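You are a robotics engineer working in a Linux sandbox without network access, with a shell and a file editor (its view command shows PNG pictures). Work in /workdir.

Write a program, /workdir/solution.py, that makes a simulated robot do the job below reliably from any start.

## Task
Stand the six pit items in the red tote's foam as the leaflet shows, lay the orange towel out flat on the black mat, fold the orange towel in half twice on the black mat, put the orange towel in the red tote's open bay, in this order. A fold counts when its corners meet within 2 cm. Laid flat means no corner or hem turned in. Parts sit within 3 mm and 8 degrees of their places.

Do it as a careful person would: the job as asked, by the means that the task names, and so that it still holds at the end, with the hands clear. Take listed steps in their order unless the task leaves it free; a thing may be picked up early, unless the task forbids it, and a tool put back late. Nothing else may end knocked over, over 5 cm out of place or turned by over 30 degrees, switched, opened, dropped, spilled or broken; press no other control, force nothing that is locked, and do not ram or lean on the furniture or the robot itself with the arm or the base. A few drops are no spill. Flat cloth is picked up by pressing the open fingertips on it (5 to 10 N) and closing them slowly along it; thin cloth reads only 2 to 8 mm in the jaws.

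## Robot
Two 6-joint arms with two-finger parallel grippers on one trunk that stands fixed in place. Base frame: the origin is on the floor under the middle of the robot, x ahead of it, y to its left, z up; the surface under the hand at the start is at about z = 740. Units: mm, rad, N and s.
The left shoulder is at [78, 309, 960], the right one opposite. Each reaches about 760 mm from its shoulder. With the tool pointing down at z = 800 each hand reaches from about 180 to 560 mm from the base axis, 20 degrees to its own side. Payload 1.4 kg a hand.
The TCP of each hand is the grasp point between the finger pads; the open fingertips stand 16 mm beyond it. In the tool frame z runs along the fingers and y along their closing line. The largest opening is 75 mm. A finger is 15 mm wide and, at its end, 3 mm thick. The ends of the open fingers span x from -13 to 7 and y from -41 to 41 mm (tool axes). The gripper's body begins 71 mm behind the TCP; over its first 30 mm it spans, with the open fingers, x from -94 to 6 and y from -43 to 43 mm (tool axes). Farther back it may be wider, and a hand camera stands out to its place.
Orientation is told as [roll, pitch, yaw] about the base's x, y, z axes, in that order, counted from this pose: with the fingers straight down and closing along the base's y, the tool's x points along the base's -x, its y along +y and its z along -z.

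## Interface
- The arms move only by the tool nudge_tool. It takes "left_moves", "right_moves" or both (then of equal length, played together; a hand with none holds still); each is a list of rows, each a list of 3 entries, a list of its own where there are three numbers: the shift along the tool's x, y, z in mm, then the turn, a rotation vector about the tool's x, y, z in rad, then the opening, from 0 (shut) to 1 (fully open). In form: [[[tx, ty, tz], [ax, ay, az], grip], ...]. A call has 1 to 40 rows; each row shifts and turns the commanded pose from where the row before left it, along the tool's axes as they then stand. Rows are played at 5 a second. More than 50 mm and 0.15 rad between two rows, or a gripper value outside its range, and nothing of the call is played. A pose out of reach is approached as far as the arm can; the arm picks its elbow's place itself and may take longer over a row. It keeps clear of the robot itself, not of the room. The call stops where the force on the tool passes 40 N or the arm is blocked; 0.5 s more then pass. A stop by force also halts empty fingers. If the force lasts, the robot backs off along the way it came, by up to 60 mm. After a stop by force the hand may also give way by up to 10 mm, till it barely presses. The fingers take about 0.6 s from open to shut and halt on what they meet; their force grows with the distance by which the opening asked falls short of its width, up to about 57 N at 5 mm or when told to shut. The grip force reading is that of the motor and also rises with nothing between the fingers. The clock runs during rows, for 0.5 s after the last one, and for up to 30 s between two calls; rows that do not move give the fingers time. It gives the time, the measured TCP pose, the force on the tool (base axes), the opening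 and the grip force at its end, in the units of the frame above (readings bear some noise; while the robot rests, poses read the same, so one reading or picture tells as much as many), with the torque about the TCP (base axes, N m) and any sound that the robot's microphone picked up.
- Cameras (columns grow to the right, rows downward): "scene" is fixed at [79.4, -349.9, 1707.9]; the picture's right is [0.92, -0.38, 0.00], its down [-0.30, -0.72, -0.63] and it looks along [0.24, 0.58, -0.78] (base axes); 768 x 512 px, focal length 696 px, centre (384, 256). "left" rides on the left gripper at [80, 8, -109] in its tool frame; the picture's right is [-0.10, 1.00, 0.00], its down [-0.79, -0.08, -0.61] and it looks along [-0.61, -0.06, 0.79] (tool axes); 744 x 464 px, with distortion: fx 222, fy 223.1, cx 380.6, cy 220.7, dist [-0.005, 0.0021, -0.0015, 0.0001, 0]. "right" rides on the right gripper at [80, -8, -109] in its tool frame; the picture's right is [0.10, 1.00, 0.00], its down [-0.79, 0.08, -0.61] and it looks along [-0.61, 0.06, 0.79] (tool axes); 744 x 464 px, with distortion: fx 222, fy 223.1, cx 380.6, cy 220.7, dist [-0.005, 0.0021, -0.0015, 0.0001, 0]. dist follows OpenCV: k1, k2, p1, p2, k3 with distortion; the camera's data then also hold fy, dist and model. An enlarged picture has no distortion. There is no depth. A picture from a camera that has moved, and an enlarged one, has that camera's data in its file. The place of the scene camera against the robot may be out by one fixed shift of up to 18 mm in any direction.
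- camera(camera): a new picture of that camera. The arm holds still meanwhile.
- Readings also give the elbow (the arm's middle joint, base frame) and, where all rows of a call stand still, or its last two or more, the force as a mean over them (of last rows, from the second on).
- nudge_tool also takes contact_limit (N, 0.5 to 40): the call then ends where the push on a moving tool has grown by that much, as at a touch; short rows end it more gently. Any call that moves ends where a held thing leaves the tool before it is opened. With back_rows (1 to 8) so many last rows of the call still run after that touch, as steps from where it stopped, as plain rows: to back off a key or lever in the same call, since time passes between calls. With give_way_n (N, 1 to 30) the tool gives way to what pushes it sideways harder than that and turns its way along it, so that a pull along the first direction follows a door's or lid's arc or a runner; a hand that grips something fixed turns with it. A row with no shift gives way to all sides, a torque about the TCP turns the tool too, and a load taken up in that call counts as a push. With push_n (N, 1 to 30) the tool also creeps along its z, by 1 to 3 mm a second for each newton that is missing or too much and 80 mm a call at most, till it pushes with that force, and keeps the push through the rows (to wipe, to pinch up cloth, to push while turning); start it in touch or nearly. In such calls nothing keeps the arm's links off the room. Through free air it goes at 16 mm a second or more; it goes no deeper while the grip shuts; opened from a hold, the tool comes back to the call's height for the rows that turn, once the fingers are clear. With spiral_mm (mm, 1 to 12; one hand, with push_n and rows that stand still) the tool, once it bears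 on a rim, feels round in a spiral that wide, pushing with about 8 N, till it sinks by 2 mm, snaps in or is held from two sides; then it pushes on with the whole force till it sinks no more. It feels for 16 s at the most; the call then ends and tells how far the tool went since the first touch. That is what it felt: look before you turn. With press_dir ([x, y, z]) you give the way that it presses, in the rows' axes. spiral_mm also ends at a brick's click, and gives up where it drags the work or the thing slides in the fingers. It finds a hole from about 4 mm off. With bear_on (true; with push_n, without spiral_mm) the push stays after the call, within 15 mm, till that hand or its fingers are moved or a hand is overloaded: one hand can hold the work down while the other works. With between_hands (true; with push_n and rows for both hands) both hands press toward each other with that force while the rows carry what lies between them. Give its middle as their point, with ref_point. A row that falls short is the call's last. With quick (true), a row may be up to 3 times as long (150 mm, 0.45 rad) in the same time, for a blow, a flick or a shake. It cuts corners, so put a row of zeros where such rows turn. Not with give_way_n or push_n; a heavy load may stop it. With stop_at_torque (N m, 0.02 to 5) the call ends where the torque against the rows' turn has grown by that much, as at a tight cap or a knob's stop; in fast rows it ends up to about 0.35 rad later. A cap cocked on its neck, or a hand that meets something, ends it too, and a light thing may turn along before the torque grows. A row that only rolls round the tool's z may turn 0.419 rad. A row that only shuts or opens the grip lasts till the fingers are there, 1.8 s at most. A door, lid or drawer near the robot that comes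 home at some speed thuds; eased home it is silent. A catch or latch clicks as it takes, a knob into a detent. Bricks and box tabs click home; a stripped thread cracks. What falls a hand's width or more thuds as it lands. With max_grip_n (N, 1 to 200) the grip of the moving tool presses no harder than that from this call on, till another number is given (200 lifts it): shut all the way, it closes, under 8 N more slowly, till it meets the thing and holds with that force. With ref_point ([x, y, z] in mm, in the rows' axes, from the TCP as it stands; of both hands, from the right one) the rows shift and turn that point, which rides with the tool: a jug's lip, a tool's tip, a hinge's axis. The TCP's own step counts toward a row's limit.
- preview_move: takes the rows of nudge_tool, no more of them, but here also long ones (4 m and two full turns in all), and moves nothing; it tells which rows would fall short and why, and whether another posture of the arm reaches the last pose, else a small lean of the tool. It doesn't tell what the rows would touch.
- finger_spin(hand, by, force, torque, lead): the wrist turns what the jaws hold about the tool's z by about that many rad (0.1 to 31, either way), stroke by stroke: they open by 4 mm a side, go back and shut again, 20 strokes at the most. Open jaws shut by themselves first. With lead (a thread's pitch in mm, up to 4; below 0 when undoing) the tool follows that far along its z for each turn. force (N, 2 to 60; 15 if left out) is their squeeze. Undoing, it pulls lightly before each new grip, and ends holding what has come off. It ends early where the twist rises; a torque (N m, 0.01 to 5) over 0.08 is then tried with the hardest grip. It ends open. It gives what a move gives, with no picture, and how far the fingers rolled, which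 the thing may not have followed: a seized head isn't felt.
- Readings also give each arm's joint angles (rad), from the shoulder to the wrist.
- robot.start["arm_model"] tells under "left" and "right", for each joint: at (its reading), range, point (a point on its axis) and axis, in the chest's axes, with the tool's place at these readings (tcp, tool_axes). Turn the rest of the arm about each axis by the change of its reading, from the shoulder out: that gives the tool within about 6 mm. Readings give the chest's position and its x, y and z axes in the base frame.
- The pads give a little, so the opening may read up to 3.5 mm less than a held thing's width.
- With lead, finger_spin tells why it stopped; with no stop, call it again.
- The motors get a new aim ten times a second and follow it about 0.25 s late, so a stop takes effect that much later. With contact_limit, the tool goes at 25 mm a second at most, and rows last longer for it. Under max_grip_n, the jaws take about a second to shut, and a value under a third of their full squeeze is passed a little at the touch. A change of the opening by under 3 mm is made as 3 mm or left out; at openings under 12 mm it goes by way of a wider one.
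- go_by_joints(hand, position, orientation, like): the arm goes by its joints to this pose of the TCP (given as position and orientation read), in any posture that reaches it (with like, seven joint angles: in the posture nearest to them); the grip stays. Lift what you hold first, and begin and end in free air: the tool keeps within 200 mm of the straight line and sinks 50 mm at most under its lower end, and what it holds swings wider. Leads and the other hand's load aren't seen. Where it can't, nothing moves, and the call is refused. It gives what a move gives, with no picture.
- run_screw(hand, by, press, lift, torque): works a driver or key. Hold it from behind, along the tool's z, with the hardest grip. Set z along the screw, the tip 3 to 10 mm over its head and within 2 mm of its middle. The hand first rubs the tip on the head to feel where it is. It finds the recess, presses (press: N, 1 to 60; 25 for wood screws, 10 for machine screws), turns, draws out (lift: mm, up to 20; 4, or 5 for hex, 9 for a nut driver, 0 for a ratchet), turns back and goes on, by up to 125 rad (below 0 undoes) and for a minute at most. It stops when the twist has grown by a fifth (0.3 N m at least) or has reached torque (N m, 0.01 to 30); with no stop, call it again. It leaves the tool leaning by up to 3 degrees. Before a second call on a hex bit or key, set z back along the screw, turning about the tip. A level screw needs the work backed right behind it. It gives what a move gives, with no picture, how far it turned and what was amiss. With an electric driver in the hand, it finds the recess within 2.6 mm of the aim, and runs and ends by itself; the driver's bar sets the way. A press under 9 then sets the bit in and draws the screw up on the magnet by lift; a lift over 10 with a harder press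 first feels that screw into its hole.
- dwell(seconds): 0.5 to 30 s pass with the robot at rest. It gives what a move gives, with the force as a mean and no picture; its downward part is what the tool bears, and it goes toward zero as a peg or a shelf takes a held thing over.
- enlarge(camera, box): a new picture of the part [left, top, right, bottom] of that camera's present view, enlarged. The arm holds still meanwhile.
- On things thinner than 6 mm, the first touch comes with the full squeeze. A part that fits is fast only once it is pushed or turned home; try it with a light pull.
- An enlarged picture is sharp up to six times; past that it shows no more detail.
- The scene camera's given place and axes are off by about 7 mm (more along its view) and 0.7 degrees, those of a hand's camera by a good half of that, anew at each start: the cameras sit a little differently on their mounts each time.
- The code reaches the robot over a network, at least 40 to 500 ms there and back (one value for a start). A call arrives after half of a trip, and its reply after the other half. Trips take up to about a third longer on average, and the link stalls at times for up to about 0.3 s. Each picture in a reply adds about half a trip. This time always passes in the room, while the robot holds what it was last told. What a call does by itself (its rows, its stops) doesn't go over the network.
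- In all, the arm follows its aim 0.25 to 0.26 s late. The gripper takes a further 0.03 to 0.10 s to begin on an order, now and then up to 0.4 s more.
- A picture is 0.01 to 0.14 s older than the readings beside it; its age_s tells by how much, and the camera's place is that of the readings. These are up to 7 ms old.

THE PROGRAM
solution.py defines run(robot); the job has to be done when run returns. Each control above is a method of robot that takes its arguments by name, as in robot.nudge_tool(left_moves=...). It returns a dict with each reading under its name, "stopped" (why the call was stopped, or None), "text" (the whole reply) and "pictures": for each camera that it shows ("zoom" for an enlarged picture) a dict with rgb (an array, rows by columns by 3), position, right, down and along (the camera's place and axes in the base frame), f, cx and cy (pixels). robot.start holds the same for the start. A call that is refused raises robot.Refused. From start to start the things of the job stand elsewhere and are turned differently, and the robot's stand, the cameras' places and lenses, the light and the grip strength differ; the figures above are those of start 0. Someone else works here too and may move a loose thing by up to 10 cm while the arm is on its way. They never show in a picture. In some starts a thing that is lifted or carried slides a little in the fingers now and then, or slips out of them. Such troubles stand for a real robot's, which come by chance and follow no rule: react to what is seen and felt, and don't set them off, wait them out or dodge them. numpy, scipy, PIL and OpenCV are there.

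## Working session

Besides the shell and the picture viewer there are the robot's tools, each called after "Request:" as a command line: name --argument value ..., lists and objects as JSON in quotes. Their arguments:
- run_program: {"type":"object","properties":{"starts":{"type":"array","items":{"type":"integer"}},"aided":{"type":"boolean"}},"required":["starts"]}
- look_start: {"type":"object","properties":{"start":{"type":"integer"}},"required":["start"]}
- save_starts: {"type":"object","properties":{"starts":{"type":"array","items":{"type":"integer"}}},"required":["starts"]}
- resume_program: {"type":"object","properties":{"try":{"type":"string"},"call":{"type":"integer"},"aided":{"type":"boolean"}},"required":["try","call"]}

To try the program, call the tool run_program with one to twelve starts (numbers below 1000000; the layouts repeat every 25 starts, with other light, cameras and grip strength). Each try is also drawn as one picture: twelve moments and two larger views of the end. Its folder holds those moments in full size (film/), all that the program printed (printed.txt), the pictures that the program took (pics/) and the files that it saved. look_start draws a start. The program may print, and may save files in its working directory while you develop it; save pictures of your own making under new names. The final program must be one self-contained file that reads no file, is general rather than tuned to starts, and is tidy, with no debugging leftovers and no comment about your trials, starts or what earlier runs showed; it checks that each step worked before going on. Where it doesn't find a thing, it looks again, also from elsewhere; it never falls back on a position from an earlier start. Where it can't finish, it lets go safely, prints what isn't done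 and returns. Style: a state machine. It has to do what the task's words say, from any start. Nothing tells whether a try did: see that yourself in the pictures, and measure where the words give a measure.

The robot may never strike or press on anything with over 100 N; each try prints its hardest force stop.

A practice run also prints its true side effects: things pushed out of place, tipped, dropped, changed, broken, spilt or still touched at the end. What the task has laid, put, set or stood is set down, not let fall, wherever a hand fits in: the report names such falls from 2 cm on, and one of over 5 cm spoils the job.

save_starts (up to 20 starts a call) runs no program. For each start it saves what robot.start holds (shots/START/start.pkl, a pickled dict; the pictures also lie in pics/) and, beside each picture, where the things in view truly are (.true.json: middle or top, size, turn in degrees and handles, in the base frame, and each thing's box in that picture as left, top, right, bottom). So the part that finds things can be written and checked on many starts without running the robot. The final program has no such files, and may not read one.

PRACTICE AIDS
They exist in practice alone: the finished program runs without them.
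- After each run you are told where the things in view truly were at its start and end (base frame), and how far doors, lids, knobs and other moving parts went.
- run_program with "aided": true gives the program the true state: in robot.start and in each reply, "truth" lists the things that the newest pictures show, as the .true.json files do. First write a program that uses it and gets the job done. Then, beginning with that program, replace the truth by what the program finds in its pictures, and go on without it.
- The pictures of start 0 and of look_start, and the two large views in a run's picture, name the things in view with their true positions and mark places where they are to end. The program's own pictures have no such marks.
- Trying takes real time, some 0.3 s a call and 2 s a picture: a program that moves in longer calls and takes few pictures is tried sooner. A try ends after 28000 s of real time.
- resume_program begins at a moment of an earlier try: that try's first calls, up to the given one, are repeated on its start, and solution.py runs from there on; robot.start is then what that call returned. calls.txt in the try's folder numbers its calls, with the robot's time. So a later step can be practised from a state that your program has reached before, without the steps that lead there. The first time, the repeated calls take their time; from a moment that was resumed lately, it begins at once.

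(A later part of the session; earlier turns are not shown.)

```bash
cd /workdir; cat src/35_finding.py
```

```text
# ---------------------------------------------------------------- finding the six items

WORK_LOW, WORK_HIGH = np.array([-195.0, -540.0]), np.array([195.0, 320.0])


def turned(*sections):
    return np.vstack([at_height(ring(32) * radius, z) for radius, z in sections])


def boxed(half, low, high, y=0.0, rounding=0.2):
    quarters = ring(32).reshape(4, 8, 2)
    corners = (np.sign(quarters[:, 1:2]) * np.subtract(half, rounding) + rounding * quarters).reshape(-1, 2)
    return np.vstack([at_height(corners + [0, y], z) for z in (low, high)])


@dataclass
class Item:
    """An item as convex parts about the middle of its foot, turned as it stands in its pocket."""
    name: str
    hues: tuple         # degrees, then the least saturation; empty for white
    coloured: list
    dark: list
    grip_height: float
    symmetry: int       # how many turns about its axis leave it alike

    def __post_init__(self):
        self.middle, self.half = POCKETS[self.name]
        self.points = np.vstack(self.coloured + self.dark)
        self.height = self.points[:, 2].max()
        self.round = len(self.half) == 1

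    def sunk(self):
        """What shows of the item above the foam when it is seated."""
        lowest = [-np.inf, -np.inf, FOAM_TOP - POCKET_FLOOR]
        coloured, dark = ([np.maximum(part, lowest) for part in parts if part[:, 2].max() > lowest[2]]
                          for parts in (self.coloured, self.dark))
        return replace(self, coloured=coloured, dark=dark)

    def resting_poses(self, tipped):
        """Its poses on a level surface at the origin, upright first, with the span of distinct yaws."""
        quarter = np.pi / 2
        turns = [np.eye(3), turn_about(1, quarter)]
        turns += [turn_about(1, -quarter)] if self.symmetry == 1 else []
        turns += [turn_about(0, quarter)] if self.symmetry == 2 else []
        turns += [turn_about(1, np.pi)] if self.height < 50 and self.symmetry > 1 else []
        poses = []
        for turn in turns if tipped else turns[:1]:
            points = self.points @ turn.T
            low, high = points.min(0), points.max(0)
            span = 2 * np.pi / (self.symmetry if abs(turn[2, 2]) > 0.5 else 1)
            poses.append((pose(-at_height((low + high) / 2, low[2]), turn), span))
        return poses


ITEMS = {item.name: item for item in [
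    Item("pink grease pot", (292, 337, 0.3), [turned((14, 0), (14, 26))], [turned((14, 26), (14, 35))], 30, 24),
    Item("purple step gauge", (245, 290, 0.35),
         [boxed((7, 18), 0, 29, -22)] + [boxed((7, 5.5), 0, 26 - 3 * i, 1.5 + 11 * i) for i in range(4)], [], 31, 1),
    Item("blue cleaner bottle", (195, 230, 0.6), [turned((10.5, 0.4), (10.5, 45), (7, 51))],
         [turned((7, 51), (7, 59)), turned((3.9, 59), (1.6, 72))], 44, 24),
    Item("yellow oil bottle", (35, 66, 0.5), [turned((13, 0.4), (13, 51), (9.3, 56))],
         [turned((7, 56.5), (7, 65)), turned((3.9, 65), (1.6, 78))], 49, 24),
    Item("green battery tin", (120, 185, 0.35),
         [boxed((15.7, 27.7), 0, 26, rounding=4.4), boxed((16, 28), 26, 34, rounding=4.4)], [], 32, 2),
    Item("clear wheel tube", (), [turned((16, 0), (16, 5)), turned((16, 43), (16, 48))],
         [turned((12.8, 5), (12.8, 43))], 42, 24)]}


def likeness(picture, hues):
    """How much each pixel has the colour, from 0 to 1."""
    hue, saturation, value = cv2.split(cv2.cvtColor(cv2.GaussianBlur(picture.rgb, (0, 0), 0.8), cv2.COLOR_RGB2HSV))
    if not hues:
        mat = picture.project(at_height(np.random.default_rng(0).uniform(-1, 1, (3000, 2)) * MAT_HALF, 0.0))
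        mat = picture.sample(value, mat)[picture.shows(mat)]
        dark = np.percentile(mat, 35) if len(mat) > 20 else 50
        return np.float32(np.clip((value * (1 - saturation) - dark) / (20 + 1.2 * dark) - 0.3, 0, 1) * (saturation < 0.4))
    first, last, least = hues
    return np.float32(((hue > first) & (hue < last)) * np.clip((saturation - least) / 0.12 + 0.5, 0, 1)
                      * np.clip(saturation * value / 10 - 0.8, 0, 1))


def silhouette(picture, item, frame):
    """Points of the item on its visible outline, and the outline's normals in the picture."""
    parts = item.coloured + item.dark
    hulls = []
    for part in parts:
        pixels = picture.project(carry(frame, part))
        order = cv2.convexHull(np.float32(pixels), returnPoints=False).ravel()
        order = np.r_[order, order[0]]
        hulls.append((part[order], pixels[order], unit(np.diff(pixels[order], axis=0))[:, ::-1] * [1, -1]))
    ranges = [length(carry(frame, part).mean(0) - picture.eye) for part in parts]
    spacing = max(3.0, 2.5 * picture.focal[0] / ranges[0])
    points, normals = [], []
    for i, (corners, pixels, outward) in enumerate(hulls):
        way = np.r_[0, np.cumsum(length(np.diff(pixels, axis=0)))]
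        stops = np.arange(spacing / 2, way[-1], spacing)
        local = np.column_stack([np.interp(stops, way, column) for column in corners.T])
        at = picture.project(carry(frame, local))
        seen = picture.shows(at)
        for j, (_, other, other_outward) in enumerate(hulls):
            if j != i and (ranges[j] < ranges[i] or not item.dark):
                seen &= np.sum((at[:, None] - other[:-1]) * other_outward, -1).max(1) > 0.5
        points.append(local[seen])
        normals.append(outward[np.searchsorted(way, stops) - 1][seen])
    return np.vstack(points), np.vstack(normals)


def fit_item(picture, item, frame, cov):
    """The item's pose refined on its outline; cov is the doubt of a twist about its middle."""
    middle = frame @ pose([0, 0, item.height / 2])

    def moved(change):
        return twisted(middle, change) @ pose([0, 0, -item.height / 2])

    def edges_at(change):
        points, normals = silhouette(picture, item, moved(change))
        noise = max(1.0, 0.3 * picture.focal[0] / length(middle[:3, 3] - picture.eye))
        return [Edges(lambda d: picture.project(carry(moved(d), points)), normals,
                      lambda *where: any_step(picture, *where), noise)]

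    fit = fit_edges(edges_at, cov)
    return moved(fit.change), fit


def colour_spots(picture, colour, z, size):
    """Places in the work area, at height z, that stand out by the colour; the clearest first."""
    cell = 3.0
    grid = np.stack(np.meshgrid(*(np.arange(a - 45, b + 45, cell) for a, b in zip(WORK_LOW, WORK_HIGH))), -1)
    pixels = picture.project(at_height(grid, z))
    view = np.float32(picture.sample(colour, pixels) * picture.shows(pixels))
    spots = cv2.GaussianBlur(view, (0, 0), size / cell / 4) - cv2.GaussianBlur(view, (0, 0), size / cell / 1.6)
    peaks = (spots == cv2.dilate(spots, np.ones((15, 15)))) & (spots > 0.08)
    peaks &= ((grid > WORK_LOW) & (grid < WORK_HIGH)).all(-1)
    return grid[peaks][np.argsort(-spots[peaks])]


def match_colour(picture, colour, item, frame, reach):
    """Slides the item's coloured shape over the picture; gives the best pose and how well it agrees."""
    middle = carry(frame, np.vstack(item.coloured)).mean(0)
    at = picture.project(middle)
    step = max(1.0, picture.focal[0] / max(picture.depth(middle), 40))
    parts = [(carry(frame, part), i < len(item.coloured)) for i, part in enumerate(item.coloured + item.dark)]
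    half = int(min(abs(picture.project(carry(frame, item.points)) - at).max() / step, 90)) + 5
    shape = np.zeros((2 * half + 1,) * 2, np.uint8)
    for points, coloured in sorted(parts, key=lambda part: -length(part[0].mean(0) - picture.eye)):
        corners = np.int32(((picture.project(points) - at) / step + half) * 16)
        cv2.fillConvexPoly(shape, cv2.convexHull(corners), int(coloured), shift=4)
    rim = cv2.dilate(shape, np.ones((9, 9))) - shape
    pixels = at + step * (np.moveaxis(np.indices((2 * (half + reach) + 1,) * 2)[::-1], 0, -1) - half - reach)
    window = picture.sample(colour, pixels)
    glare = (picture.sample(picture.rgb, pixels).max(-1) > 240) & (window < 0.5)
    seen = np.float32(picture.shows(pixels) & ~glare)
    window *= seen
    inside, around, area = (cv2.matchTemplate(image, np.float32(mask), cv2.TM_CCORR)
                            for image, mask in ((window, shape), (window, rim), (seen, shape)))
    agreement = inside / (0.6 * area + 0.4 * shape.sum() + 1.5 * around + 1)
    best = np.unravel_index(agreement.argmax(), agreement.shape)
    found = picture.on_plane(at + step * (np.array(best[::-1]) - reach), middle[2])
    return agreement[best], shifted(frame, found - middle)


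def ground_height(tote, place):
    """Height of the surface under a place: mat, foam or bay."""
    local = carry(inverse(tote), at_height(place, 0.0)[None])[0, :2]
    if (abs(local - FOAM_MIDDLE) < FOAM_HALF + 3).all():
        return FOAM_TOP
    return BAY_FLOOR if (abs(local) < TOTE_HALF).all() else 0.0


def find_item(picture, item, tote, tipped=False, expected=None):
    """How sure it is (0 to 1) that the picture shows the item, and its pose on the mat or the tote."""
    colour = likeness(picture, item.hues)
    matches = []
    for face, (rest, span) in enumerate(item.resting_poses(tipped)):
        heights = carry(rest, np.vstack(item.coloured))[:, 2]
        spots = colour_spots(picture, colour, heights.mean() if item.hues else heights.max() - 2, 30)
        for spot in spots[:3 if item.hues else 8]:
            tries = [match_colour(picture, colour, item, flat_pose(*spot, yaw, ground_height(tote, spot)) @ rest, 28)
                     for yaw in np.arange(0, span - 0.1, np.radians(10))]
            _, frame = max(tries, key=lambda match: match[0])
            for yaw in np.arange(0, span - 0.1, np.pi):
                either_way = frame @ inverse(rest) @ flat_pose(0, 0, yaw) @ rest
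                matches.append((match_colour(picture, colour, item, either_way, 14), 0.85 if face else 1.0))
    matches = sorted(matches, key=lambda match: -match[0][0] * match[1])[:4 + 2 * tipped]
    if expected is not None:
        matches.append(((match_colour(picture, colour, item, expected, 3)[0], expected), 1.0))
    found = [(0.0, None)]
    for (agreement, frame), likely in matches:
        if agreement > 0.2:
            frame, fit = fit_item(picture, item, frame, np.diag(np.square([0.003, 0.003, 0.08, 2.5, 2.5, 0.3])))
            found.append((likely * agreement ** 0.4 * fit.share ** 0.6, frame))
    return max(found, key=lambda match: match[0])


def towel_pixels(picture):
    """How much of each pixel the towel covers. Bright light turns it yellow; pale orange is reflected light."""
    rgb = cv2.GaussianBlur(picture.rgb, (0, 0), 0.8)
    hue, saturation, value = cv2.split(cv2.cvtColor(rgb, cv2.COLOR_RGB2HSV))
    glare = np.clip((value - 200) / 45, 0, 1)
    orange = (hue > 12) & (hue < 38 + 18 * glare) & (saturation > 0.42 - 0.2 * glare) & (saturation * value > 10)
    _, labels, stats, _ = cv2.connectedComponentsWithStats(cv2.erode(np.uint8(orange), np.ones((4, 4))))
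    core = np.uint8((labels > 0) & (stats[labels, cv2.CC_STAT_AREA] > 150))
    chroma = saturation * value * cv2.dilate(core, np.ones((8, 8)), anchor=(3, 3))
    return np.maximum(cv2.erode(core, np.ones((3, 3))), chroma / np.maximum(cv2.dilate(chroma, np.ones((7, 7))), 12))


def towel_heap(pictures):
    """The crumpled towel as an obstacle: where all the pictures that show the place are orange."""
    grid = np.stack(np.meshgrid(np.arange(-220, 221, 5.0), np.arange(-280, 321, 5.0)), -1)
    votes = np.zeros(grid.shape[:2])
    for picture in pictures:
        pixels = picture.project(at_height(grid, 12.0))
        orange = cv2.dilate(picture.orange, np.ones((7, 7)))
        votes += picture.shows(pixels) * np.where(picture.sample(orange, pixels) > 0.5, 1, -1)
    count, labels, stats, _ = cv2.connectedComponentsWithStats(np.uint8(votes > 0))
    if count < 2 or stats[1:, 4].max() < 100:
        return None
    return Heap(cv2.convexHull(np.float32(grid[labels == 1 + stats[1:, 4].argmax()]))[:, 0], 85.0)
```

```bash
cd /workdir; cat src/40_items.py
```

```text
# ---------------------------------------------------------------- standing the items in the foam

ITEM_GRIP_N = 35
PICK_PLAY, RELEASE_PLAY = 16.0, 8.0
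TOTE_ROOM_X, TOTE_ROOM_Y = 30.0, 26.0      # how far the tote can slide before it meets the leaflet or the mat


def grasps_of(item):
    """Tool poses in the item's frame, as [like turn of the item, kind of grasp], with each kind's width and cost."""
    kinds = []
    for azimuth in np.arange(0, 2 * np.pi / item.symmetry - 0.01, np.pi / 2):
        width = 2 * (item.half[0] if item.round else abs(turn_about(2, azimuth)[:2, 1] @ item.half))
        for lean, back in itertools.product(np.radians(np.arange(-180, 180, 7.5)), (0, 9)):
            if width < FULL_OPENING - 10:
                tool = pose([0, -9 * (item.symmetry == 1), item.grip_height], tool_turn(azimuth, lean))
                kinds.append((tool @ pose([0, 0, -back]), round(width), back / 15 + width / 100))
    tools, widths, costs = map(np.array, zip(*kinds))
    return flat_pose(0, 0, np.arange(item.symmetry) * 2 * np.pi / item.symmetry)[:, None] @ tools, widths, costs


def block_of(item, frame):
    if frame[2, 2] > 0.95:
        return Block(frame, item.half, item.height)
    points = carry(frame, item.points)
    middle, sides, degrees = cv2.minAreaRect(np.float32(points[:, :2]))
    return Block(flat_pose(*middle, np.radians(degrees)), (sides[0] / 2, sides[1] / 2), points[:, 2].max())


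def like_turn(item, frame, wanted):
    """Among the poses in which the item looks as in this one, the one turned most like the wanted pose."""
    count = 360 if item.round else item.symmetry
    frames = frame @ flat_pose(0, 0, np.arange(count) * 2 * np.pi / count)
    return frames[np.sum(frames[:, :3, :3] * wanted[:3, :3], (1, 2)).argmax()]


@dataclass
class Transfer:
    """One pick and place; the grasp is the tool's pose in the item's frame."""
    hand: str
    grasp: np.ndarray
    width: float
    start: np.ndarray
    end: np.ndarray
    into_pocket: bool


class Packer:
    """States that stand the six items in the foam; each state gives the next one."""

    def __init__(self, rig):
        self.rig = rig
        self.poses = {}
        self.item = self.transfer = self.tote_home = None
        self.drawn_out = False
        self.setbacks = Counter()
        self.chance = np.random.default_rng(0)

    def undone(self):
        return [f"stand the {name} in the foam" for name in ITEMS if name not in self.rig.filled]

    def begin(self):
        rig = self.rig
        pictures = [rig.look(camera, MAT_CORNERS, margin=8) for camera in ("scene",) + HANDS]
        self.tote_home = rig.calibration.tote
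        self.survey(pictures, 0.5)
        heap = towel_heap(pictures)
        if heap is not None:
            rig.blocks["towel"] = heap
        return self.choose

    def choose(self):
        waiting = [item for name, item in ITEMS.items() if name not in self.rig.filled and self.setbacks[name] < 12]
        if not waiting:
            return self.finish
        for self.item in waiting:
            if self.item.name not in self.poses:
                return self.search
        swept = self.swept_by_tote()
        in_the_way = [item for item in waiting
                      if swept is not None and swept.across(carry(self.poses[item.name], item.points)).min() < 0]
        if swept is not None and not in_the_way:
            return self.draw_tote_out
        self.item = (in_the_way or waiting)[0]
        self.transfer = self.plan(swept)
        return self.hover

    def search(self):
        rig, item = self.rig, self.item
        for hand, target in rig.lookouts():
            rig.go(hand, rig.viewpoint(hand, target, 300), opening=FULL_OPENING)
            rig.look(hand)
            picture = rig.look(hand, target + at_height(ring(8) * 190, 0.0))
            self.survey([picture], 0.6)
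            sure, frame = find_item(picture, item, rig.calibration.tote, tipped=True)
            if sure > 0.3 and self.examine(hand, item, frame):
                return self.choose
        self.setbacks[item.name] += 5
        raise StepFailed(f"the {item.name} is nowhere to be seen")

    def hover(self):
        rig, item, transfer = self.rig, self.item, self.transfer
        tool = transfer.start @ transfer.grasp
        tool[2, 3] = carry(transfer.start, item.points)[:, 2].max() + FINGERTIP + 20
        rig.go(transfer.hand, tool, opening=FULL_OPENING)
        self.survey([rig.look(transfer.hand)], 0.68)
        if not self.examine(transfer.hand, item, self.poses[item.name]):
            raise StepFailed(f"the {item.name} is not where it was seen")
        self.note(item, like_turn(item, self.poses[item.name], transfer.start))
        if length(carry(self.poses[item.name] - transfer.start, item.points)).max() < 7:
            return self.pick
        self.setbacks[item.name] += 0.4
        return self.choose

    def pick(self):
        rig, item, transfer, hand = self.rig, self.item, self.transfer, self.transfer.hand
        tool = self.poses[item.name] @ transfer.grasp
        rig.grip(hand, transfer.width + PICK_PLAY)
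        rig.settle(hand, shifted(tool, (rig.tool(hand)[2, 3] - tool[2, 3] - 10) * UP), within=3.5, tries=3)
        if rig.lower(hand, tool):
            raise StepFailed(f"the fingers met something on their way down to the {item.name}")
        rig.settle(hand, tool, within=1.3, tries=3)
        rig.grip(hand, transfer.width - 1, rows=3, max_grip_n=ITEM_GRIP_N)
        rig.grip(hand, 0)
        if not -4.5 < rig.width(hand) - transfer.width < 2.5:
            raise StepFailed(f"the fingers did not close on the {item.name}")
        grasp = inverse(self.poses[item.name]) @ rig.tool(hand)
        across = carry(inverse(grasp), item.points)[:, 1]
        self.forget(item)
        self.hold(grasp @ pose([0, (across.min() + across.max()) / 2, 0]))
        rig.shift(hand, 25 * UP, speed=12)
        return self.carry_over

    def carry_over(self):
        rig, hand = self.rig, self.transfer.hand
        self.check_hold()
        goal = self.end_tool(32 if self.transfer.into_pocket else 18)
        rig.make_way(hand, goal)
        rig.glide(hand, goal)
        self.look_in_hand()
        return self.insert if self.transfer.into_pocket else self.set_down

    def insert(self):
        rig, hand = self.rig, self.transfer.hand
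        depth = FOAM_TOP - POCKET_FLOOR
        for attempt in range(4):
            if rig.pose_costs(hand, self.end_tool(4)[None], rig.width(hand))[0] >= NEVER:
                raise StepFailed(f"the {self.item.name} sits badly in the fingers")
            rig.settle(hand, self.end_tool(depth + 7), within=1.5)
            self.look_in_hand()
            rig.settle(hand, self.end_tool(depth + 2), within=0.6)
            rig.shift(hand, -24 * UP, speed=3, contact_limit=8)
            if attempt and self.height_left() > 3.5:
                rig.play({hand: [rig.aim[hand]] * 2}, push_n=8, spiral_mm=4, press_dir=(-rig.tool(hand)[2, :3]).tolist())
            self.check_hold()
            if self.height_left() < 7:
                return self.release
            rig.shift(hand, (30 if attempt else 20) * UP, speed=10)
            rig.hang_free(hand)
            rig.calibration.loosen("tote", [1, 1, 0.005])
        raise StepFailed(f"the {self.item.name} does not go into its pocket")

    def set_down(self):
        self.rig.settle(self.transfer.hand, self.end_tool(6), within=2, tries=3)
        self.rig.shift(self.transfer.hand, -14 * UP, speed=3, contact_limit=6)
        return self.release

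    def release(self):
        rig, item, transfer, hand = self.rig, self.item, self.transfer, self.transfer.hand
        plays = [play for play in (24, 16, 12) if rig.clearance(hand, rig.joints(hand), ("table", "foam", "rim"),
                                                                transfer.width + play) > 2]
        rig.grip(hand, transfer.width + max(plays, default=RELEASE_PLAY), rows=3)
        rig.load[hand] = None
        rig.shift(hand, (item.height + 15) * UP, speed=12)
        rig.calibration.loosen("tote", [0.7, 0.7, 0.004])
        self.note(item, transfer.end)
        self.survey([rig.look(hand)], 0.68, but=item)
        if transfer.into_pocket and not self.check_seat(hand, item):
            raise StepFailed(f"the {item.name} is not seated")
        self.setbacks[item.name] += 0.6
        return self.choose

    def draw_tote_out(self):
        self.drag_tote(shifted(self.tote_home, self.tote_shift()), lift=6)
        self.drawn_out = True
        return self.choose

    def finish(self):
        rig = self.rig
        foam = carry(rig.calibration.tote, at_height(FOAM_MIDDLE, FOAM_TOP)[None])[0]
        hand = rig.nearest_hand(foam)
        rig.go(hand, rig.viewpoint(hand, foam, 240), opening=FULL_OPENING)
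        rig.look(hand)
        seated = [self.check_seat(hand, ITEMS[name], least=0.3) for name in sorted(rig.filled)]
        return self.slide_tote_back if all(seated) else self.choose

    def slide_tote_back(self):
        shift = (self.rig.calibration.tote - self.tote_home)[:3, 3]
        if self.drawn_out and length(shift) > 45 and self.setbacks["tote"] < 3:
            self.setbacks["tote"] += 1
            self.drag_tote(shifted(self.tote_home, [TOTE_ROOM_X, TOTE_ROOM_Y / 2, 0]), lift=0)
        return None

    def recover(self):
        """Sets down what is still held, lets go and rises."""
        rig = self.rig
        if self.item is not None:
            self.setbacks[self.item.name] += 1
        for hand in HANDS:
            if rig.holds(hand) and self.transfer.into_pocket:
                return self.put_aside
            rig.let_go(hand)
        return self.choose if self.tote_home is not None else self.begin

    def put_aside(self):
        rig, transfer = self.rig, self.transfer
        transfer.into_pocket = False
        rig.shift(transfer.hand, 15 * UP)
        frames = self.relay_poses(replace(self.item, symmetry=1), False)
        costs = rig.pose_costs(transfer.hand, frames @ transfer.grasp, transfer.width + PICK_PLAY)
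        transfer.end = frames[(costs + frames[:, 1, 3] / 500).argmin()]
        return self.carry_over

    def pocket(self, item):
        return self.rig.calibration.tote @ flat_pose(*item.middle, 0, POCKET_FLOOR)

    def note(self, item, frame):
        self.poses[item.name] = frame
        self.rig.blocks[item.name] = block_of(item, frame)

    def forget(self, item):
        self.poses.pop(item.name, None)
        self.rig.blocks.pop(item.name, None)
        self.rig.filled.discard(item.name)

    def survey(self, pictures, least, but=None):
        """Notes the waiting items that the pictures show in a new place."""
        for name, item in ITEMS.items():
            if name not in self.rig.filled and item is not but:
                sure, frame = max((find_item(picture, item, self.rig.calibration.tote) for picture in pictures),
                                  key=lambda match: match[0])
                if sure > least and (name not in self.poses or self.rig.blocks[name].across(frame[:3, 3]) > 0):
                    self.note(item, frame)

    def examine(self, hand, item, frame):
        """Finds the item anew in an enlarged picture of its place; tells whether it is there."""
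        picture = self.rig.look(hand, carry(frame, item.points), margin=25)
        sure, frame = find_item(picture, item, self.rig.calibration.tote, tipped=True, expected=frame)
        self.forget(item)
        if sure > 0.45:
            self.note(item, frame)
        return sure > 0.45

    def check_seat(self, hand, item, least=0.4):
        """Whether the item stands upright and fully down in its pocket."""
        rig = self.rig
        picture = rig.look(hand, carry(self.pocket(item), item.points), margin=25)
        seat = self.pocket(item)
        for name in rig.filled - {item.name}:
            if length(self.poses[name][:2, 3] - picture.eye[:2]) < length(seat[:2, 3] - picture.eye[:2]):
                picture.hide_hull(carry(self.pocket(ITEMS[name]), ITEMS[name].points), 1)
        frame, fit = fit_item(picture, item.sunk(), seat, np.diag(np.square([0.02, 0.02, 0.02, 0.6, 0.6, 1.5])))
        seated = fit.share > least and abs(frame[2, 3] - seat[2, 3]) < 3 and frame[2, 2] > np.cos(np.radians(7))
        self.forget(item)
        if seated:
            self.note(item, seat)
            rig.filled.add(item.name)
        return seated

    def grasp_costs(self, hand, frames, play):
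        """For each pose of the item and kind of grasp: what it costs, and with which like turn."""
        grasps, widths, extra = grasps_of(self.item)
        tools = frames[:, None, None] @ grasps
        costs = np.zeros(tools.shape[:-2]) + extra
        for width in set(widths):
            costs[..., widths == width] += self.rig.pose_costs(hand, tools[:, :, widths == width], width + play,
                                                               (self.item.name,))
        return costs.min(1), costs.argmin(1)

    def relay_poses(self, item, tipped, barred=None):
        """Poses on free parts of the mat where the item can be set down and taken anew."""
        spots = at_height(np.array(list(itertools.product(np.arange(-135, 136, 30), np.arange(-200, 201, 40)))), 10.0)
        room = self.rig.distance(spots, (item.name, "table"))
        if barred is not None:
            room = np.minimum(room, barred.across(spots))
        frames = []
        for rest, span in item.resting_poses(tipped):
            free = spots[room >= min(length(carry(rest, item.points)[:, :2]).max() + 15, room.max())]
            for spot in self.chance.permutation(free)[:10 if tipped else 24]:
                frames += [flat_pose(*spot[:2], yaw) @ rest for yaw in np.arange(0, span - 0.1, np.pi / 6)]
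        return np.array(frames)

    def plan(self, barred):
        """The first transfer of the cheapest chain that ends in the pocket, or else off the barred area."""
        item, start = self.item, self.poses[self.item.name]
        grasps, widths, _ = grasps_of(item)
        stops = [(start[None], PICK_PLAY), (self.pocket(item)[None], RELEASE_PLAY)]
        for enough in (2.5, NEVER / 2):
            frames = np.concatenate([part for part, _ in stops])
            costs, turns = np.stack([np.concatenate([self.grasp_costs(hand, *stop) for stop in stops], 1)
                                     for hand in HANDS], 2)
            costs += min(0.3 * int(self.setbacks[item.name]), 1.5) * self.chance.random(costs.shape)
            to_go = np.where(np.arange(len(frames)) == 1, 0.0, NEVER)
            for _ in range(3):
                to_go[2:] = (costs[2:] + (costs + to_go[:, None, None]).min(0)).min((1, 2)) + 1.0
            if barred is not None:
                to_go[1], to_go[2:] = NEVER, length(frames[2:, :3, 3] - start[:3, 3]) / 300
            total = costs[0] + costs + to_go[:, None, None]
            end, hand, kind = np.unravel_index(total.argmin(), total.shape)
            if total.min() < enough:
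                taken, put = (grasps[int(turns[i, hand, kind]), kind] for i in (0, end))
                return Transfer(HANDS[hand], taken, widths[kind], start, frames[end] @ put @ inverse(taken), end == 1)
            stops.append((self.relay_poses(item, start[2, 2] < 0.9, barred), PICK_PLAY))
        raise StepFailed(f"no grasp takes the {item.name} to its pocket")

    def hold(self, grasp):
        self.transfer.grasp = grasp
        self.rig.load[self.transfer.hand] = carry(inverse(grasp), self.item.points[::4])

    def check_hold(self):
        if self.rig.width(self.transfer.hand) < self.transfer.width - 8:
            raise StepFailed(f"the {self.item.name} slipped")

    def look_in_hand(self):
        """Measures how the item sits between the fingers."""
        rig, item, hand = self.rig, self.item, self.transfer.hand
        self.check_hold()
        rig.look(hand)
        points = carry(rig.tool(hand) @ inverse(self.transfer.grasp), item.points[item.points[:, 2] < 53])
        picture = rig.look(hand, np.vstack([points, points - 15 * UP]), margin=22)
        tool = rig.tool(hand)
        axes = np.kron(np.eye(2), tool[:3, :3])

        def refit(frame, slid):
            doubt = [0.012, 0.05 * slid, 0.012, 2 * slid, 0.7, 2 * slid]
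            return fit_item(picture, item, frame, axes @ np.diag(np.square(doubt)) @ axes.T)

        believed = tool @ inverse(self.transfer.grasp)
        (frame, fit), (slid_frame, slid_fit) = refit(believed, 1), refit(refit(believed, 4)[0], 1)
        if slid_fit.matched > 1.1 * fit.matched and slid_fit.share > fit.share:
            frame, fit = slid_frame, slid_fit
        if fit.share > 0.4:
            self.hold(inverse(frame) @ tool)

    def end_tool(self, above=0.0):
        end = self.transfer.end
        if self.transfer.into_pocket:
            end = like_turn(self.item, self.pocket(self.item), end)
        return shifted(end @ self.transfer.grasp, above * UP)

    def height_left(self):
        return (self.rig.tool(self.transfer.hand) - self.end_tool())[2, 3]

    def tote_shift(self):
        """The least shift of the tote that brings all pockets out from under the robot's shoulder plate."""
        shifts = np.array([(0, 0, 0)] + [(TOTE_ROOM_X, y, 0) for y in range(-30, 160, 2)], float)
        points = np.vstack([carry(self.tote_home @ flat_pose(*item.middle, 0), item.points) for item in ITEMS.values()])
        room = self.rig.obstacles()["trunk"].across(points + shifts[:, None]).min(1)
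        return shifts[np.argmax(np.minimum(room, 10) - 0.02 * length(shifts) - 8 * (length(shifts) > 45))]

    def swept_by_tote(self):
        """The area that has to be free for drawing the tote out; None if it can stay where it is."""
        if self.drawn_out or not self.tote_shift().any():
            return None
        return Block(shifted(self.tote_home, self.tote_shift()), tuple(TOTE_HALF + 18), RIM_TOP)

    def drag_tote(self, goal, lift):
        """Slides the tote to a pose by a grip on its rim, which is lifted a little to get it onto the mat."""
        rig = self.rig
        grasps = np.array([pose([x, TOTE_HALF[1] - 1.5, RIM_TOP], tool_turn(azimuth, lean))
                           for x in range(-30, 100, 15) for azimuth in (0, np.pi) for lean in (-0.25, 0, 0.25, 0.5)])
        costs = np.array([rig.pose_costs(hand, np.array([rig.calibration.tote, goal])[:, None] @ grasps, 26, ("rim",))
                          for hand in HANDS]).sum(1) + abs(grasps[:, 0, 3] + 15) / 100
        side, best = np.unravel_index(costs.argmin(), costs.shape)
        if costs.min() >= NEVER:
            raise StepFailed("no hand reaches the tote's rim")
        hand = HANDS[side]
        rig.go(hand, shifted(rig.calibration.tote @ grasps[best], 40 * UP), opening=26)
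        rig.look(hand)
        tool = rig.calibration.tote @ grasps[best]
        rig.settle(hand, shifted(tool, 28 * UP), within=3, tries=3)
        if rig.lower(hand, tool):
            raise StepFailed("the fingers met something on their way down to the rim")
        rig.settle(hand, tool, within=1.5, tries=3)
        rig.grip(hand, 0, rows=3, max_grip_n=ITEM_GRIP_N)
        grasp = inverse(rig.calibration.tote) @ rig.tool(hand)
        rig.shift(hand, 2.7 * lift * UP, speed=6)
        for height in (lift, 0):
            blocked = rig.lower(hand, shifted(goal @ grasp, height * UP), limit=20)
            if not blocked:
                rig.settle(hand, shifted(goal @ grasp, height * UP), within=2.5, tries=1)
            tote = rig.tool(hand) @ inverse(grasp)
            rig.calibration.move_tote([*tote[:2, 3], heading(tote[:, 0])])
            rig.look(hand)
            grasp = inverse(shifted(rig.calibration.tote, tote[2, 3] * UP)) @ rig.tool(hand)
            if blocked:
                break
        rig.let_go(hand)
        rig.calibration.loosen("tote", [3, 3, 0.02])
        rig.look(hand)
        for name in rig.filled:
            self.note(ITEMS[name], self.pocket(ITEMS[name]))
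        if length((rig.calibration.tote - goal)[:2, 3]) > 9:
            raise StepFailed("the tote did not follow")
```

```bash
cd /workdir; cat src/45_cloth.py
```

```text
# ---------------------------------------------------------------- seeing and handling cloth

LONG_SIDE, SHORT_SIDE, LAYER = 400.0, 280.0, 6.0
NEAT_SIDES = (((272, 392), (296, 416)), ((118, 392), (150, 418)), ((122, 180), (152, 208)))
NEAT_CUT = [13, 20, 25]
DIAGONAL = np.hypot(LONG_SIDE, SHORT_SIDE)
TABLE_GRID = np.stack(np.meshgrid(np.arange(-194.0, 240), np.arange(-560.0, 330)), -1)
PINCH_OPENING = 52.0
HOLD_LEANS = np.radians(np.arange(-72, 73, 6))
FROM_TIPS = pose([0, 0, -FINGERTIP])
NO_POINTS = np.zeros((0, 3))


def bearing(angle):
    return np.stack([np.cos(angle), np.sin(angle)], -1)


def axes(toward):
    """The level directions along a heading and to the left of it."""
    return bearing(toward + np.array([0, np.pi / 2]))


def choices(*values):
    return [grid.ravel() for grid in np.meshgrid(*values)]


def off_mat(places):
    return length(np.maximum(abs(places[..., :2]) - MAT_HALF, 0))


@dataclass
class Corner:
    """A corner of the towel's outline; blunt is how far the cloth stays short of where its sides would meet."""
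    place: np.ndarray
    inward: float
    angle: float
    blunt: float

    @property
    def doubt(self):
        """How unlike one of the towel's own corners this one looks."""
        return max(self.blunt - 3, 0) / 2 + 4 * abs(self.angle - np.pi / 2)

    def pinch_middles(self, closings):
        """For each closing direction, the place nearest to the corner where both fingertips are on the cloth."""
        normals = bearing(self.inward + (np.pi - self.angle) / 2 * np.array([1, -1]))
        depths = 13 + (PINCH_OPENING / 2 - 2) * abs(bearing(closings) @ normals.T)
        return self.place + depths @ np.linalg.inv(normals).T + max(self.blunt - 4, 0) * bearing(self.inward)


def carve(pictures, points):
    """Which points are orange in all the pictures that show them, and how many pictures show each."""
    orange, views = np.ones(points.shape[:-1], bool), np.zeros(points.shape[:-1], int)
    for picture in pictures:
        pixels = picture.project(points)
        is_orange = picture.sample(picture.orange, pixels) > 0.5
        shown = picture.within(pixels) & (is_orange | (picture.sample(picture.covered, pixels) == 0))
        orange &= is_orange | ~shown
        views += shown
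    return orange & (views > 0), views


class Spread:
    """What the towel covers of the table, if it is so many layers thick."""

    def __init__(self, pictures, layers=1):
        self.pictures, self.layers = pictures, layers
        orange, views = carve(pictures, at_height(TABLE_GRID, np.array([1, LAYER * layers - 1])[:, None, None]))
        orange, views = orange.all(0), views.min(0)
        cloth = cv2.morphologyEx(np.uint8(orange), cv2.MORPH_CLOSE, np.ones((5, 5)))
        contours = cv2.findContours(cloth, cv2.RETR_EXTERNAL, cv2.CHAIN_APPROX_NONE)[0]
        contour = max(contours, key=cv2.contourArea, default=np.zeros((1, 1, 2), np.int32))
        self.area = cv2.contourArea(contour)
        if self.area < 2000:
            raise StepFailed("the towel is not in sight")
        cells = gaussian_filter1d(np.float64(contour[:, 0]), 1.5, axis=0, mode="wrap")
        way = np.cumsum(length(cells - np.roll(cells, 1, 0)))
        cells = np.column_stack([np.interp(np.arange(way[0], way[-1]), way, axis) for axis in cells.T])
        unseen = np.pad(np.uint8(views == 0)[1:-1, 1:-1], 1, constant_values=1)
        self.open_ended = cv2.dilate(unseen, np.ones((7, 7)))[tuple(np.int32(cells.round()).T[::-1])] > 0
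        self.rim = cells + TABLE_GRID[0, 0]
        self.corners = self.find_corners()

    def find_corners(self):
        def along(mm):
            return np.roll(self.rim, -mm, 0)

        sides = np.stack([heading(along(26) - along(8)), heading(along(-26) - along(-8))], 1)
        angles = (sides[:, 0] - sides[:, 1]) % (2 * np.pi)
        sharpness = -((heading(along(16) - self.rim) - heading(along(-16) - self.rim)) % (2 * np.pi))
        unsure = maximum_filter1d(np.uint8(self.open_ended), 41, mode="wrap")
        peaks = (sharpness == maximum_filter1d(sharpness, 33, mode="wrap")) & (angles < 2.3) & (unsure == 0)
        corners = []
        for i in np.nonzero(peaks)[0]:
            angle, inward = max(angles[i], 0.8), sides[i, 1] + angles[i] / 2
            normals = bearing(inward + (np.pi - angle) / 2 * np.array([-1, 1]))
            place = np.linalg.solve(normals, np.sum(normals * [along(10)[i], along(-10)[i]], 1))
            corners.append(Corner(place, inward, angle, length(self.rim - place).min()))
        return corners

    def box(self, toward):
        """Middle, heading and sides of the tightest rectangle, told along the side that is nearest to a heading."""
        middle, sides, angle = cv2.minAreaRect(np.float32(self.rim))
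        quarters = round((toward - np.radians(angle)) / (np.pi / 2))
        return np.array(middle), np.radians(angle) + quarters * np.pi / 2, np.roll(sides, quarters)

    def box_corner(self, toward, ahead, left):
        middle, toward, sides = self.box(toward)
        return middle + sides / 2 * [ahead, left] @ axes(toward)

    def is_neat(self, folds):
        """Whether this is the full rectangle of a towel that is flat, or truly folded so many times."""
        sides = self.box(0.0)[2]
        least, most = NEAT_SIDES[folds]
        cut = [length(self.rim - self.box_corner(0.0, *end)).min() for end in itertools.product((-1, 1), repeat=2)]
        return (least <= np.sort(sides)).all() and (np.sort(sides) <= most).all() and max(cut) < NEAT_CUT[folds]

    def confirmed_by(self, picture):
        """The outline as one more picture trims it, if that shows the towel still in its place."""
        trimmed = Spread(self.pictures + [picture], self.layers)
        if np.sum(length(self.rim[:, None] - trimmed.rim[::5]).min(1) > 8 + 4 * self.layers) > 80:
            raise StepFailed("the towel has been moved")
        return trimmed

    def best_corner(self, cost, limit=NEVER):
        corner = min(self.corners, key=cost, default=None)
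        if corner is None or cost(corner) >= limit:
            raise StepFailed("the towel shows no corner where one is needed")
        return corner

    def corner_near(self, place, within):
        return self.best_corner(lambda corner: length(corner.place - place), within)


class ClothHands:
    """The rig's hands at work on the towel."""

    def __init__(self, rig):
        self.rig = rig
        self.skew = dict.fromkeys(HANDS, 0.0)
        self.holds = {}

    def tips(self, hand):
        return (self.rig.tool(hand) @ inverse(FROM_TIPS))[:3, 3]

    def strain(self, hand, points):
        """How near to the limits of the arm's reach these places of its fingertips are."""
        distance = length((points - self.rig.root(hand))[..., :2])
        easy = np.interp(points[..., 2], (0, 150, 300, 500), (570, 650, 680, 630))
        return (np.maximum(distance - easy, 0) / 45) ** 3 + (np.maximum(210 - distance, 0) / 30) ** 2

    def view(self, hand, place, distance):
        rig = self.rig
        rig.go(hand, rig.viewpoint(hand, at_height(place, 0.0), distance, gaze=0.2), opening=0)
        return rig.look(hand)

    def survey(self, place, layers=1):
        """The whole outline of the towel, which lies free; looks again where a part of it is hidden."""
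        rig, pictures = self.rig, []
        hand = rig.nearest_hand(at_height(place, 0.0))
        rig.rest(OTHER[hand])
        for distance in (420, 340, 300):
            pictures.append(self.view(hand, place, distance / layers ** 0.35))
            spread = Spread(pictures, layers)
            if spread.open_ended.sum() < 12:
                break
            place = spread.rim[gaussian_filter1d(np.float32(spread.open_ended), 25, mode="wrap").argmax()]
        rig.blocks["towel"] = Heap(cv2.convexHull(np.float32(spread.rim))[:, 0], 40.0)
        return spread

    def pinch_pose(self, hand, spot, closing=None, insist=2):
        """The best tool pose for pinching a corner or a place, closing along the given heading if it can, and its cost."""
        azimuth, lean = choices(np.radians(np.arange(0, 360, 10)) + (closing or 0), np.radians(np.arange(-18, 50, 6)))
        middles = spot.pinch_middles(azimuth + np.pi / 2) if isinstance(spot, Corner) else spot
        tools = pose(at_height(middles, 0.0), tool_turn(azimuth, lean)) @ FROM_TIPS
        costs = self.rig.pose_costs(hand, shifted(tools, 8 * UP), PINCH_OPENING, spare=("towel",))
        if closing is not None:
            costs += insist * abs(np.cos(azimuth - closing))
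        return tools[costs.argmin()], costs.min()

    def hover(self, hand, tool, opening=PINCH_OPENING):
        """Goes above a pose, more upright and nodding, so that the camera sees the mat past the fingers."""
        nod = turn_about(0, 0.65 * tool[2, 1]) @ turn_about(1, -max(0.35 + np.arcsin(tool[2, 0]), 0))
        above = shifted(tool, at_height(-70 * abs(tool[2, 1]) * tool[:2, 2], 95.0))
        self.rig.go(hand, above @ pose(np.zeros(3), nod), opening=opening)

    def pinch(self, hand, corner, closing=None):
        """Looks closely at a corner, presses both fingertips on it and closes them."""
        rig = self.rig
        for _ in range(3):
            tool, cost = self.pinch_pose(hand, corner, closing)
            if cost >= NEVER:
                raise StepFailed(f"the {hand} hand does not reach the towel's corner")
            self.hover(hand, tool)
            spread = Spread([rig.look(hand)])
            if length(spread.rim - corner.place).min() < corner.blunt + 10:
                corner = next((near for near in spread.corners if length(near.place - corner.place) < 20), corner)
                break
            corner = spread.corner_near(corner.place, 120)
        middle = corner.pinch_middles(heading(tool[:3, 1]))
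        self.pinch_at({hand: pose(at_height(middle, 0.0), tool[:3, :3]) @ FROM_TIPS})

    def pinch_edge(self, corners):
        """Pinches a corner with each hand, and notes how the closing lines lie to the edge between them."""
        along = heading(corners["left"].place - corners["right"].place)
        for hand in sorted(HANDS, key=lambda hand: -length(corners[hand].place - self.rig.root(hand)[:2])):
            self.pinch(hand, corners[hand], along)
            self.skew[hand] = heading(self.rig.tool(hand)[:3, 1]) - along

    def touch(self, hand, tool, opening, back=0.0):
        """Lowers the open fingers till they meet something at a pose, or so far back from it."""
        rig = self.rig
        rig.move(hand, shifted(tool, back + 40 * UP), opening=opening)
        rig.look(hand)
        rig.settle(hand, shifted(tool, back + 22 * UP), within=1.5, tries=3)
        rig.lower(hand, shifted(tool, back - 3 * UP))

    def pinch_at(self, tools):
        """Presses the open fingertips of one hand or both on the cloth, closes them and lifts the pleat a little."""
        rig = self.rig
        for hand, tool in tools.items():
            self.touch(hand, tool, PINCH_OPENING)
        down = unit(sum(-rig.tool(hand)[2, :3] for hand in tools))
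        for _ in range(4):
            shares = np.r_[1, np.linspace(1, 0, 2 + int(max(map(rig.width, tools)) / 5))]
            sinking = -0.2 * np.arange(1, len(shares) + 1)[:, None] * UP
            if not rig.play({hand: shifted(rig.aim[hand], sinking) for hand in tools},
                            {hand: shares * rig.width(hand) * (rig.width(hand) > 12) for hand in tools},
                            push_n=8, press_dir=down.tolist(), max_grip_n=200):
                break
        rig.play({hand: between(rig.aim[hand], shifted(rig.aim[hand], 45 * UP), 15) for hand in tools})
        for hand in tools:
            rig.load[hand] = NO_POINTS
            rig.hang_free(hand)
        self.check_holds()

    def holding_poses(self, hand, tips, toward, tilt, opening=0):
        """Tool poses that close along a heading and point toward it by a tilt, and their costs: one for either way
        round of the hand and each sideways lean. Once the fingers are shut, the tilt gives way to reach and room."""
        rig = self.rig
        stray, yaw = choices([0] if opening else np.radians(np.arange(-70, 71, 7)), np.radians([-24, -12, 0, 12, 24]))
        turns = tool_turn(np.array([[-np.pi / 2], [np.pi / 2]]), HOLD_LEANS)[:, :, None]
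        tools = pose(tips, turn_about(2, toward + yaw) @ turn_about(1, -tilt - stray) @ turns) @ FROM_TIPS
        q, margin = rig.solve(hand, tools)
        costs = (2 * stray ** 2 + 8 * yaw ** 2 + 0.05 * abs(q[..., 5])
                 + 60 * np.maximum(0.08 - margin, 0) + 2 * np.maximum(0.25 - margin, 0))
        few = costs.argsort().argsort() < 12
        points, radii = rig.body(hand, q[few], opening + 5)
        room = np.minimum(rig.distance(points, ("towel", "table")) - 6, points[..., 2] + 100 * (radii < 1) - 4) - radii
        costs[few] += 0.3 * np.maximum(-room.min(-1), 0)
        best = *np.indices(costs.shape[:2]), np.where(few, costs, np.inf).argmin(-1)
        return tools[best], costs[best] + 0.2 * HOLD_LEANS ** 2

    def choose_hold(self, hand, marks, opening=PINCH_OPENING):
        """The pose for taking hold at the first mark that least twists the cloth on the way through the others,
        and its cost. A mark is a place of the fingertips, a heading and a tilt."""
        tools, costs = self.holding_poses(hand, *marks[0], opening)
        twist = 4 * (HOLD_LEANS[:, None] - HOLD_LEANS) ** 2
        for mark in marks[1:]:
            costs += (self.holding_poses(hand, *mark)[1][:, None] + twist).min(-1)
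        side, lean = np.unravel_index(costs.argmin(), costs.shape)
        self.holds[hand] = side, twist[lean]
        return tools[side, lean], costs[side, lean]

    def steer(self, ways, speed=15):
        """Takes the holding fingertips through marks; tells the last tool poses."""
        rig, aims, last = self.rig, {hand: [] for hand in ways}, {}
        for hand, marks in ways.items():
            side, twist = self.holds[hand]
            for mark in marks:
                tools, costs = self.holding_poses(hand, *mark)
                last[hand] = tools[side, np.argmin(costs[side] + twist)]
                aims[hand].append(rig.calibration.reading_for(hand, last[hand]))
        rig.pass_through(aims, speed)
        self.check_holds()
        return last

    def slip_off(self, hands, toward, steps):
        """Lets go in steps, each a distance toward a heading, a rise and an opening."""
        rig = self.rig
        ahead, rise, openings = np.transpose(steps)
        shifts = at_height(ahead[:, None] * bearing(toward), rise) @ rig.calibration.base[:3, :3]
        rig.play({hand: shifted(rig.aim[hand], shifts) for hand in hands}, dict.fromkeys(hands, openings))
        rig.load.update(dict.fromkeys(hands))

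    def check_holds(self):
        for hand in HANDS:
            if self.rig.load[hand] is not None and not self.rig.holds(hand):
                raise StepFailed(f"the {hand} hand does not hold the towel")

    def sweep_poses(self, hand, points, rolls):
        """Tool poses that take the fingertips along the points, leaning as reach and room ask."""
        rig, leans = self.rig, np.radians(np.arange(-24, 103, 6))
        azimuth = heading(points - rig.root(hand))
        tools = pose(points[:, None], tool_turn(azimuth[:, None], leans, rolls[:, None])) @ FROM_TIPS
        q, margin = rig.solve(hand, tools)
        costs = (30 * np.maximum(0.12 - margin, 0) + 4 * np.maximum(0.3 - margin, 0) + 0.2 * leans ** 2
                 + 0.2 * np.maximum(5 - rig.clearance(hand, q, ("towel",), 5), 0))
        total, sources = 100 * (leans - np.pi + rig.joints(hand)[1:4].sum()) ** 2, []
        for cost in costs:
            onward = total + 15 * (leans[:, None] - leans) ** 2
            total = onward.min(1) + cost
            sources.append(onward.argmin(1))
        picks = list(itertools.accumulate(sources[:0:-1], lambda pick, source: source[pick], initial=total.argmin()))
        return pose(points, tool_turn(azimuth, gaussian_filter1d(leans[picks[::-1]], 0.7, mode="nearest"), rolls)) @ FROM_TIPS

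    def sweep(self, ways, along=None, speed=35):
        """Takes the holding fingertips through marks, while the held edge turns to a heading, if one is given."""
        rig, aims = self.rig, {}
        for hand, marks in ways.items():
            marks = np.vstack([self.tips(hand), marks])
            points = np.linspace(marks[:-1], marks[1:], 11, axis=1)[:, 1:].reshape(-1, 3)
            share = np.minimum(np.arange(1, len(points) + 1) / 10, 1)
            roll = -SIDE[hand] * rig.joints(hand)[5]
            rolls = np.full(len(points), roll)
            if along is not None:
                rolls = heading(points - rig.root(hand)) - along - self.skew[hand] - np.pi / 2
                rolls = np.clip(rolls - np.pi * np.round((rolls[0] - roll) / np.pi), -1.85, 1.85)
            tools = self.sweep_poses(hand, points, roll + share * (rolls - roll))
            rest = to_rotvec(rig.tool(hand)[:3, :3] @ tools[0, :3, :3].T)
            tools = pose(points, from_rotvec((1 - share)[:, None] * rest) @ tools[:, :3, :3]) @ FROM_TIPS
            q = solve_joints(hand, np.array([rig.calibration.reading_for(hand, tool) for tool in tools]))[0]
            aims[hand] = link_frames(hand, np.clip(q, JOINT_LOW + 0.02, JOINT_HIGH - 0.02))[6]
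        rig.pass_through(aims, speed)
        self.check_holds()

    def span(self):
        return length(self.tips("left") - self.tips("right"))

    def stretch(self, middle, along):
        """Holds the towel up between both hands and draws it taut; tells the fingertips' distance."""
        wanted = self.span() - 70
        while wanted < DIAGONAL and self.span() > wanted - 28:
            wanted += 40 if self.span() > wanted - 18 else 22
            self.sweep({hand: [middle + at_height(SIDE[hand] * wanted / 2 * bearing(along), 0.0)] for hand in HANDS}, along)
        return self.span()

    def release(self, *hands):
        """Opens the fingers slowly and lifts them off the cloth."""
        rig = self.rig
        rig.play({hand: [shifted(rig.aim[hand], z * UP) for z in (0.3, 0.6, 0.9, 1.2, 12, 30)] for hand in hands},
                 dict.fromkeys(hands, (12, 24, 36, 48, 48, 48)))
        rig.load.update(dict.fromkeys(hands))
        self.sweep({hand: [self.tips(hand) + 70 * UP] for hand in hands})
```

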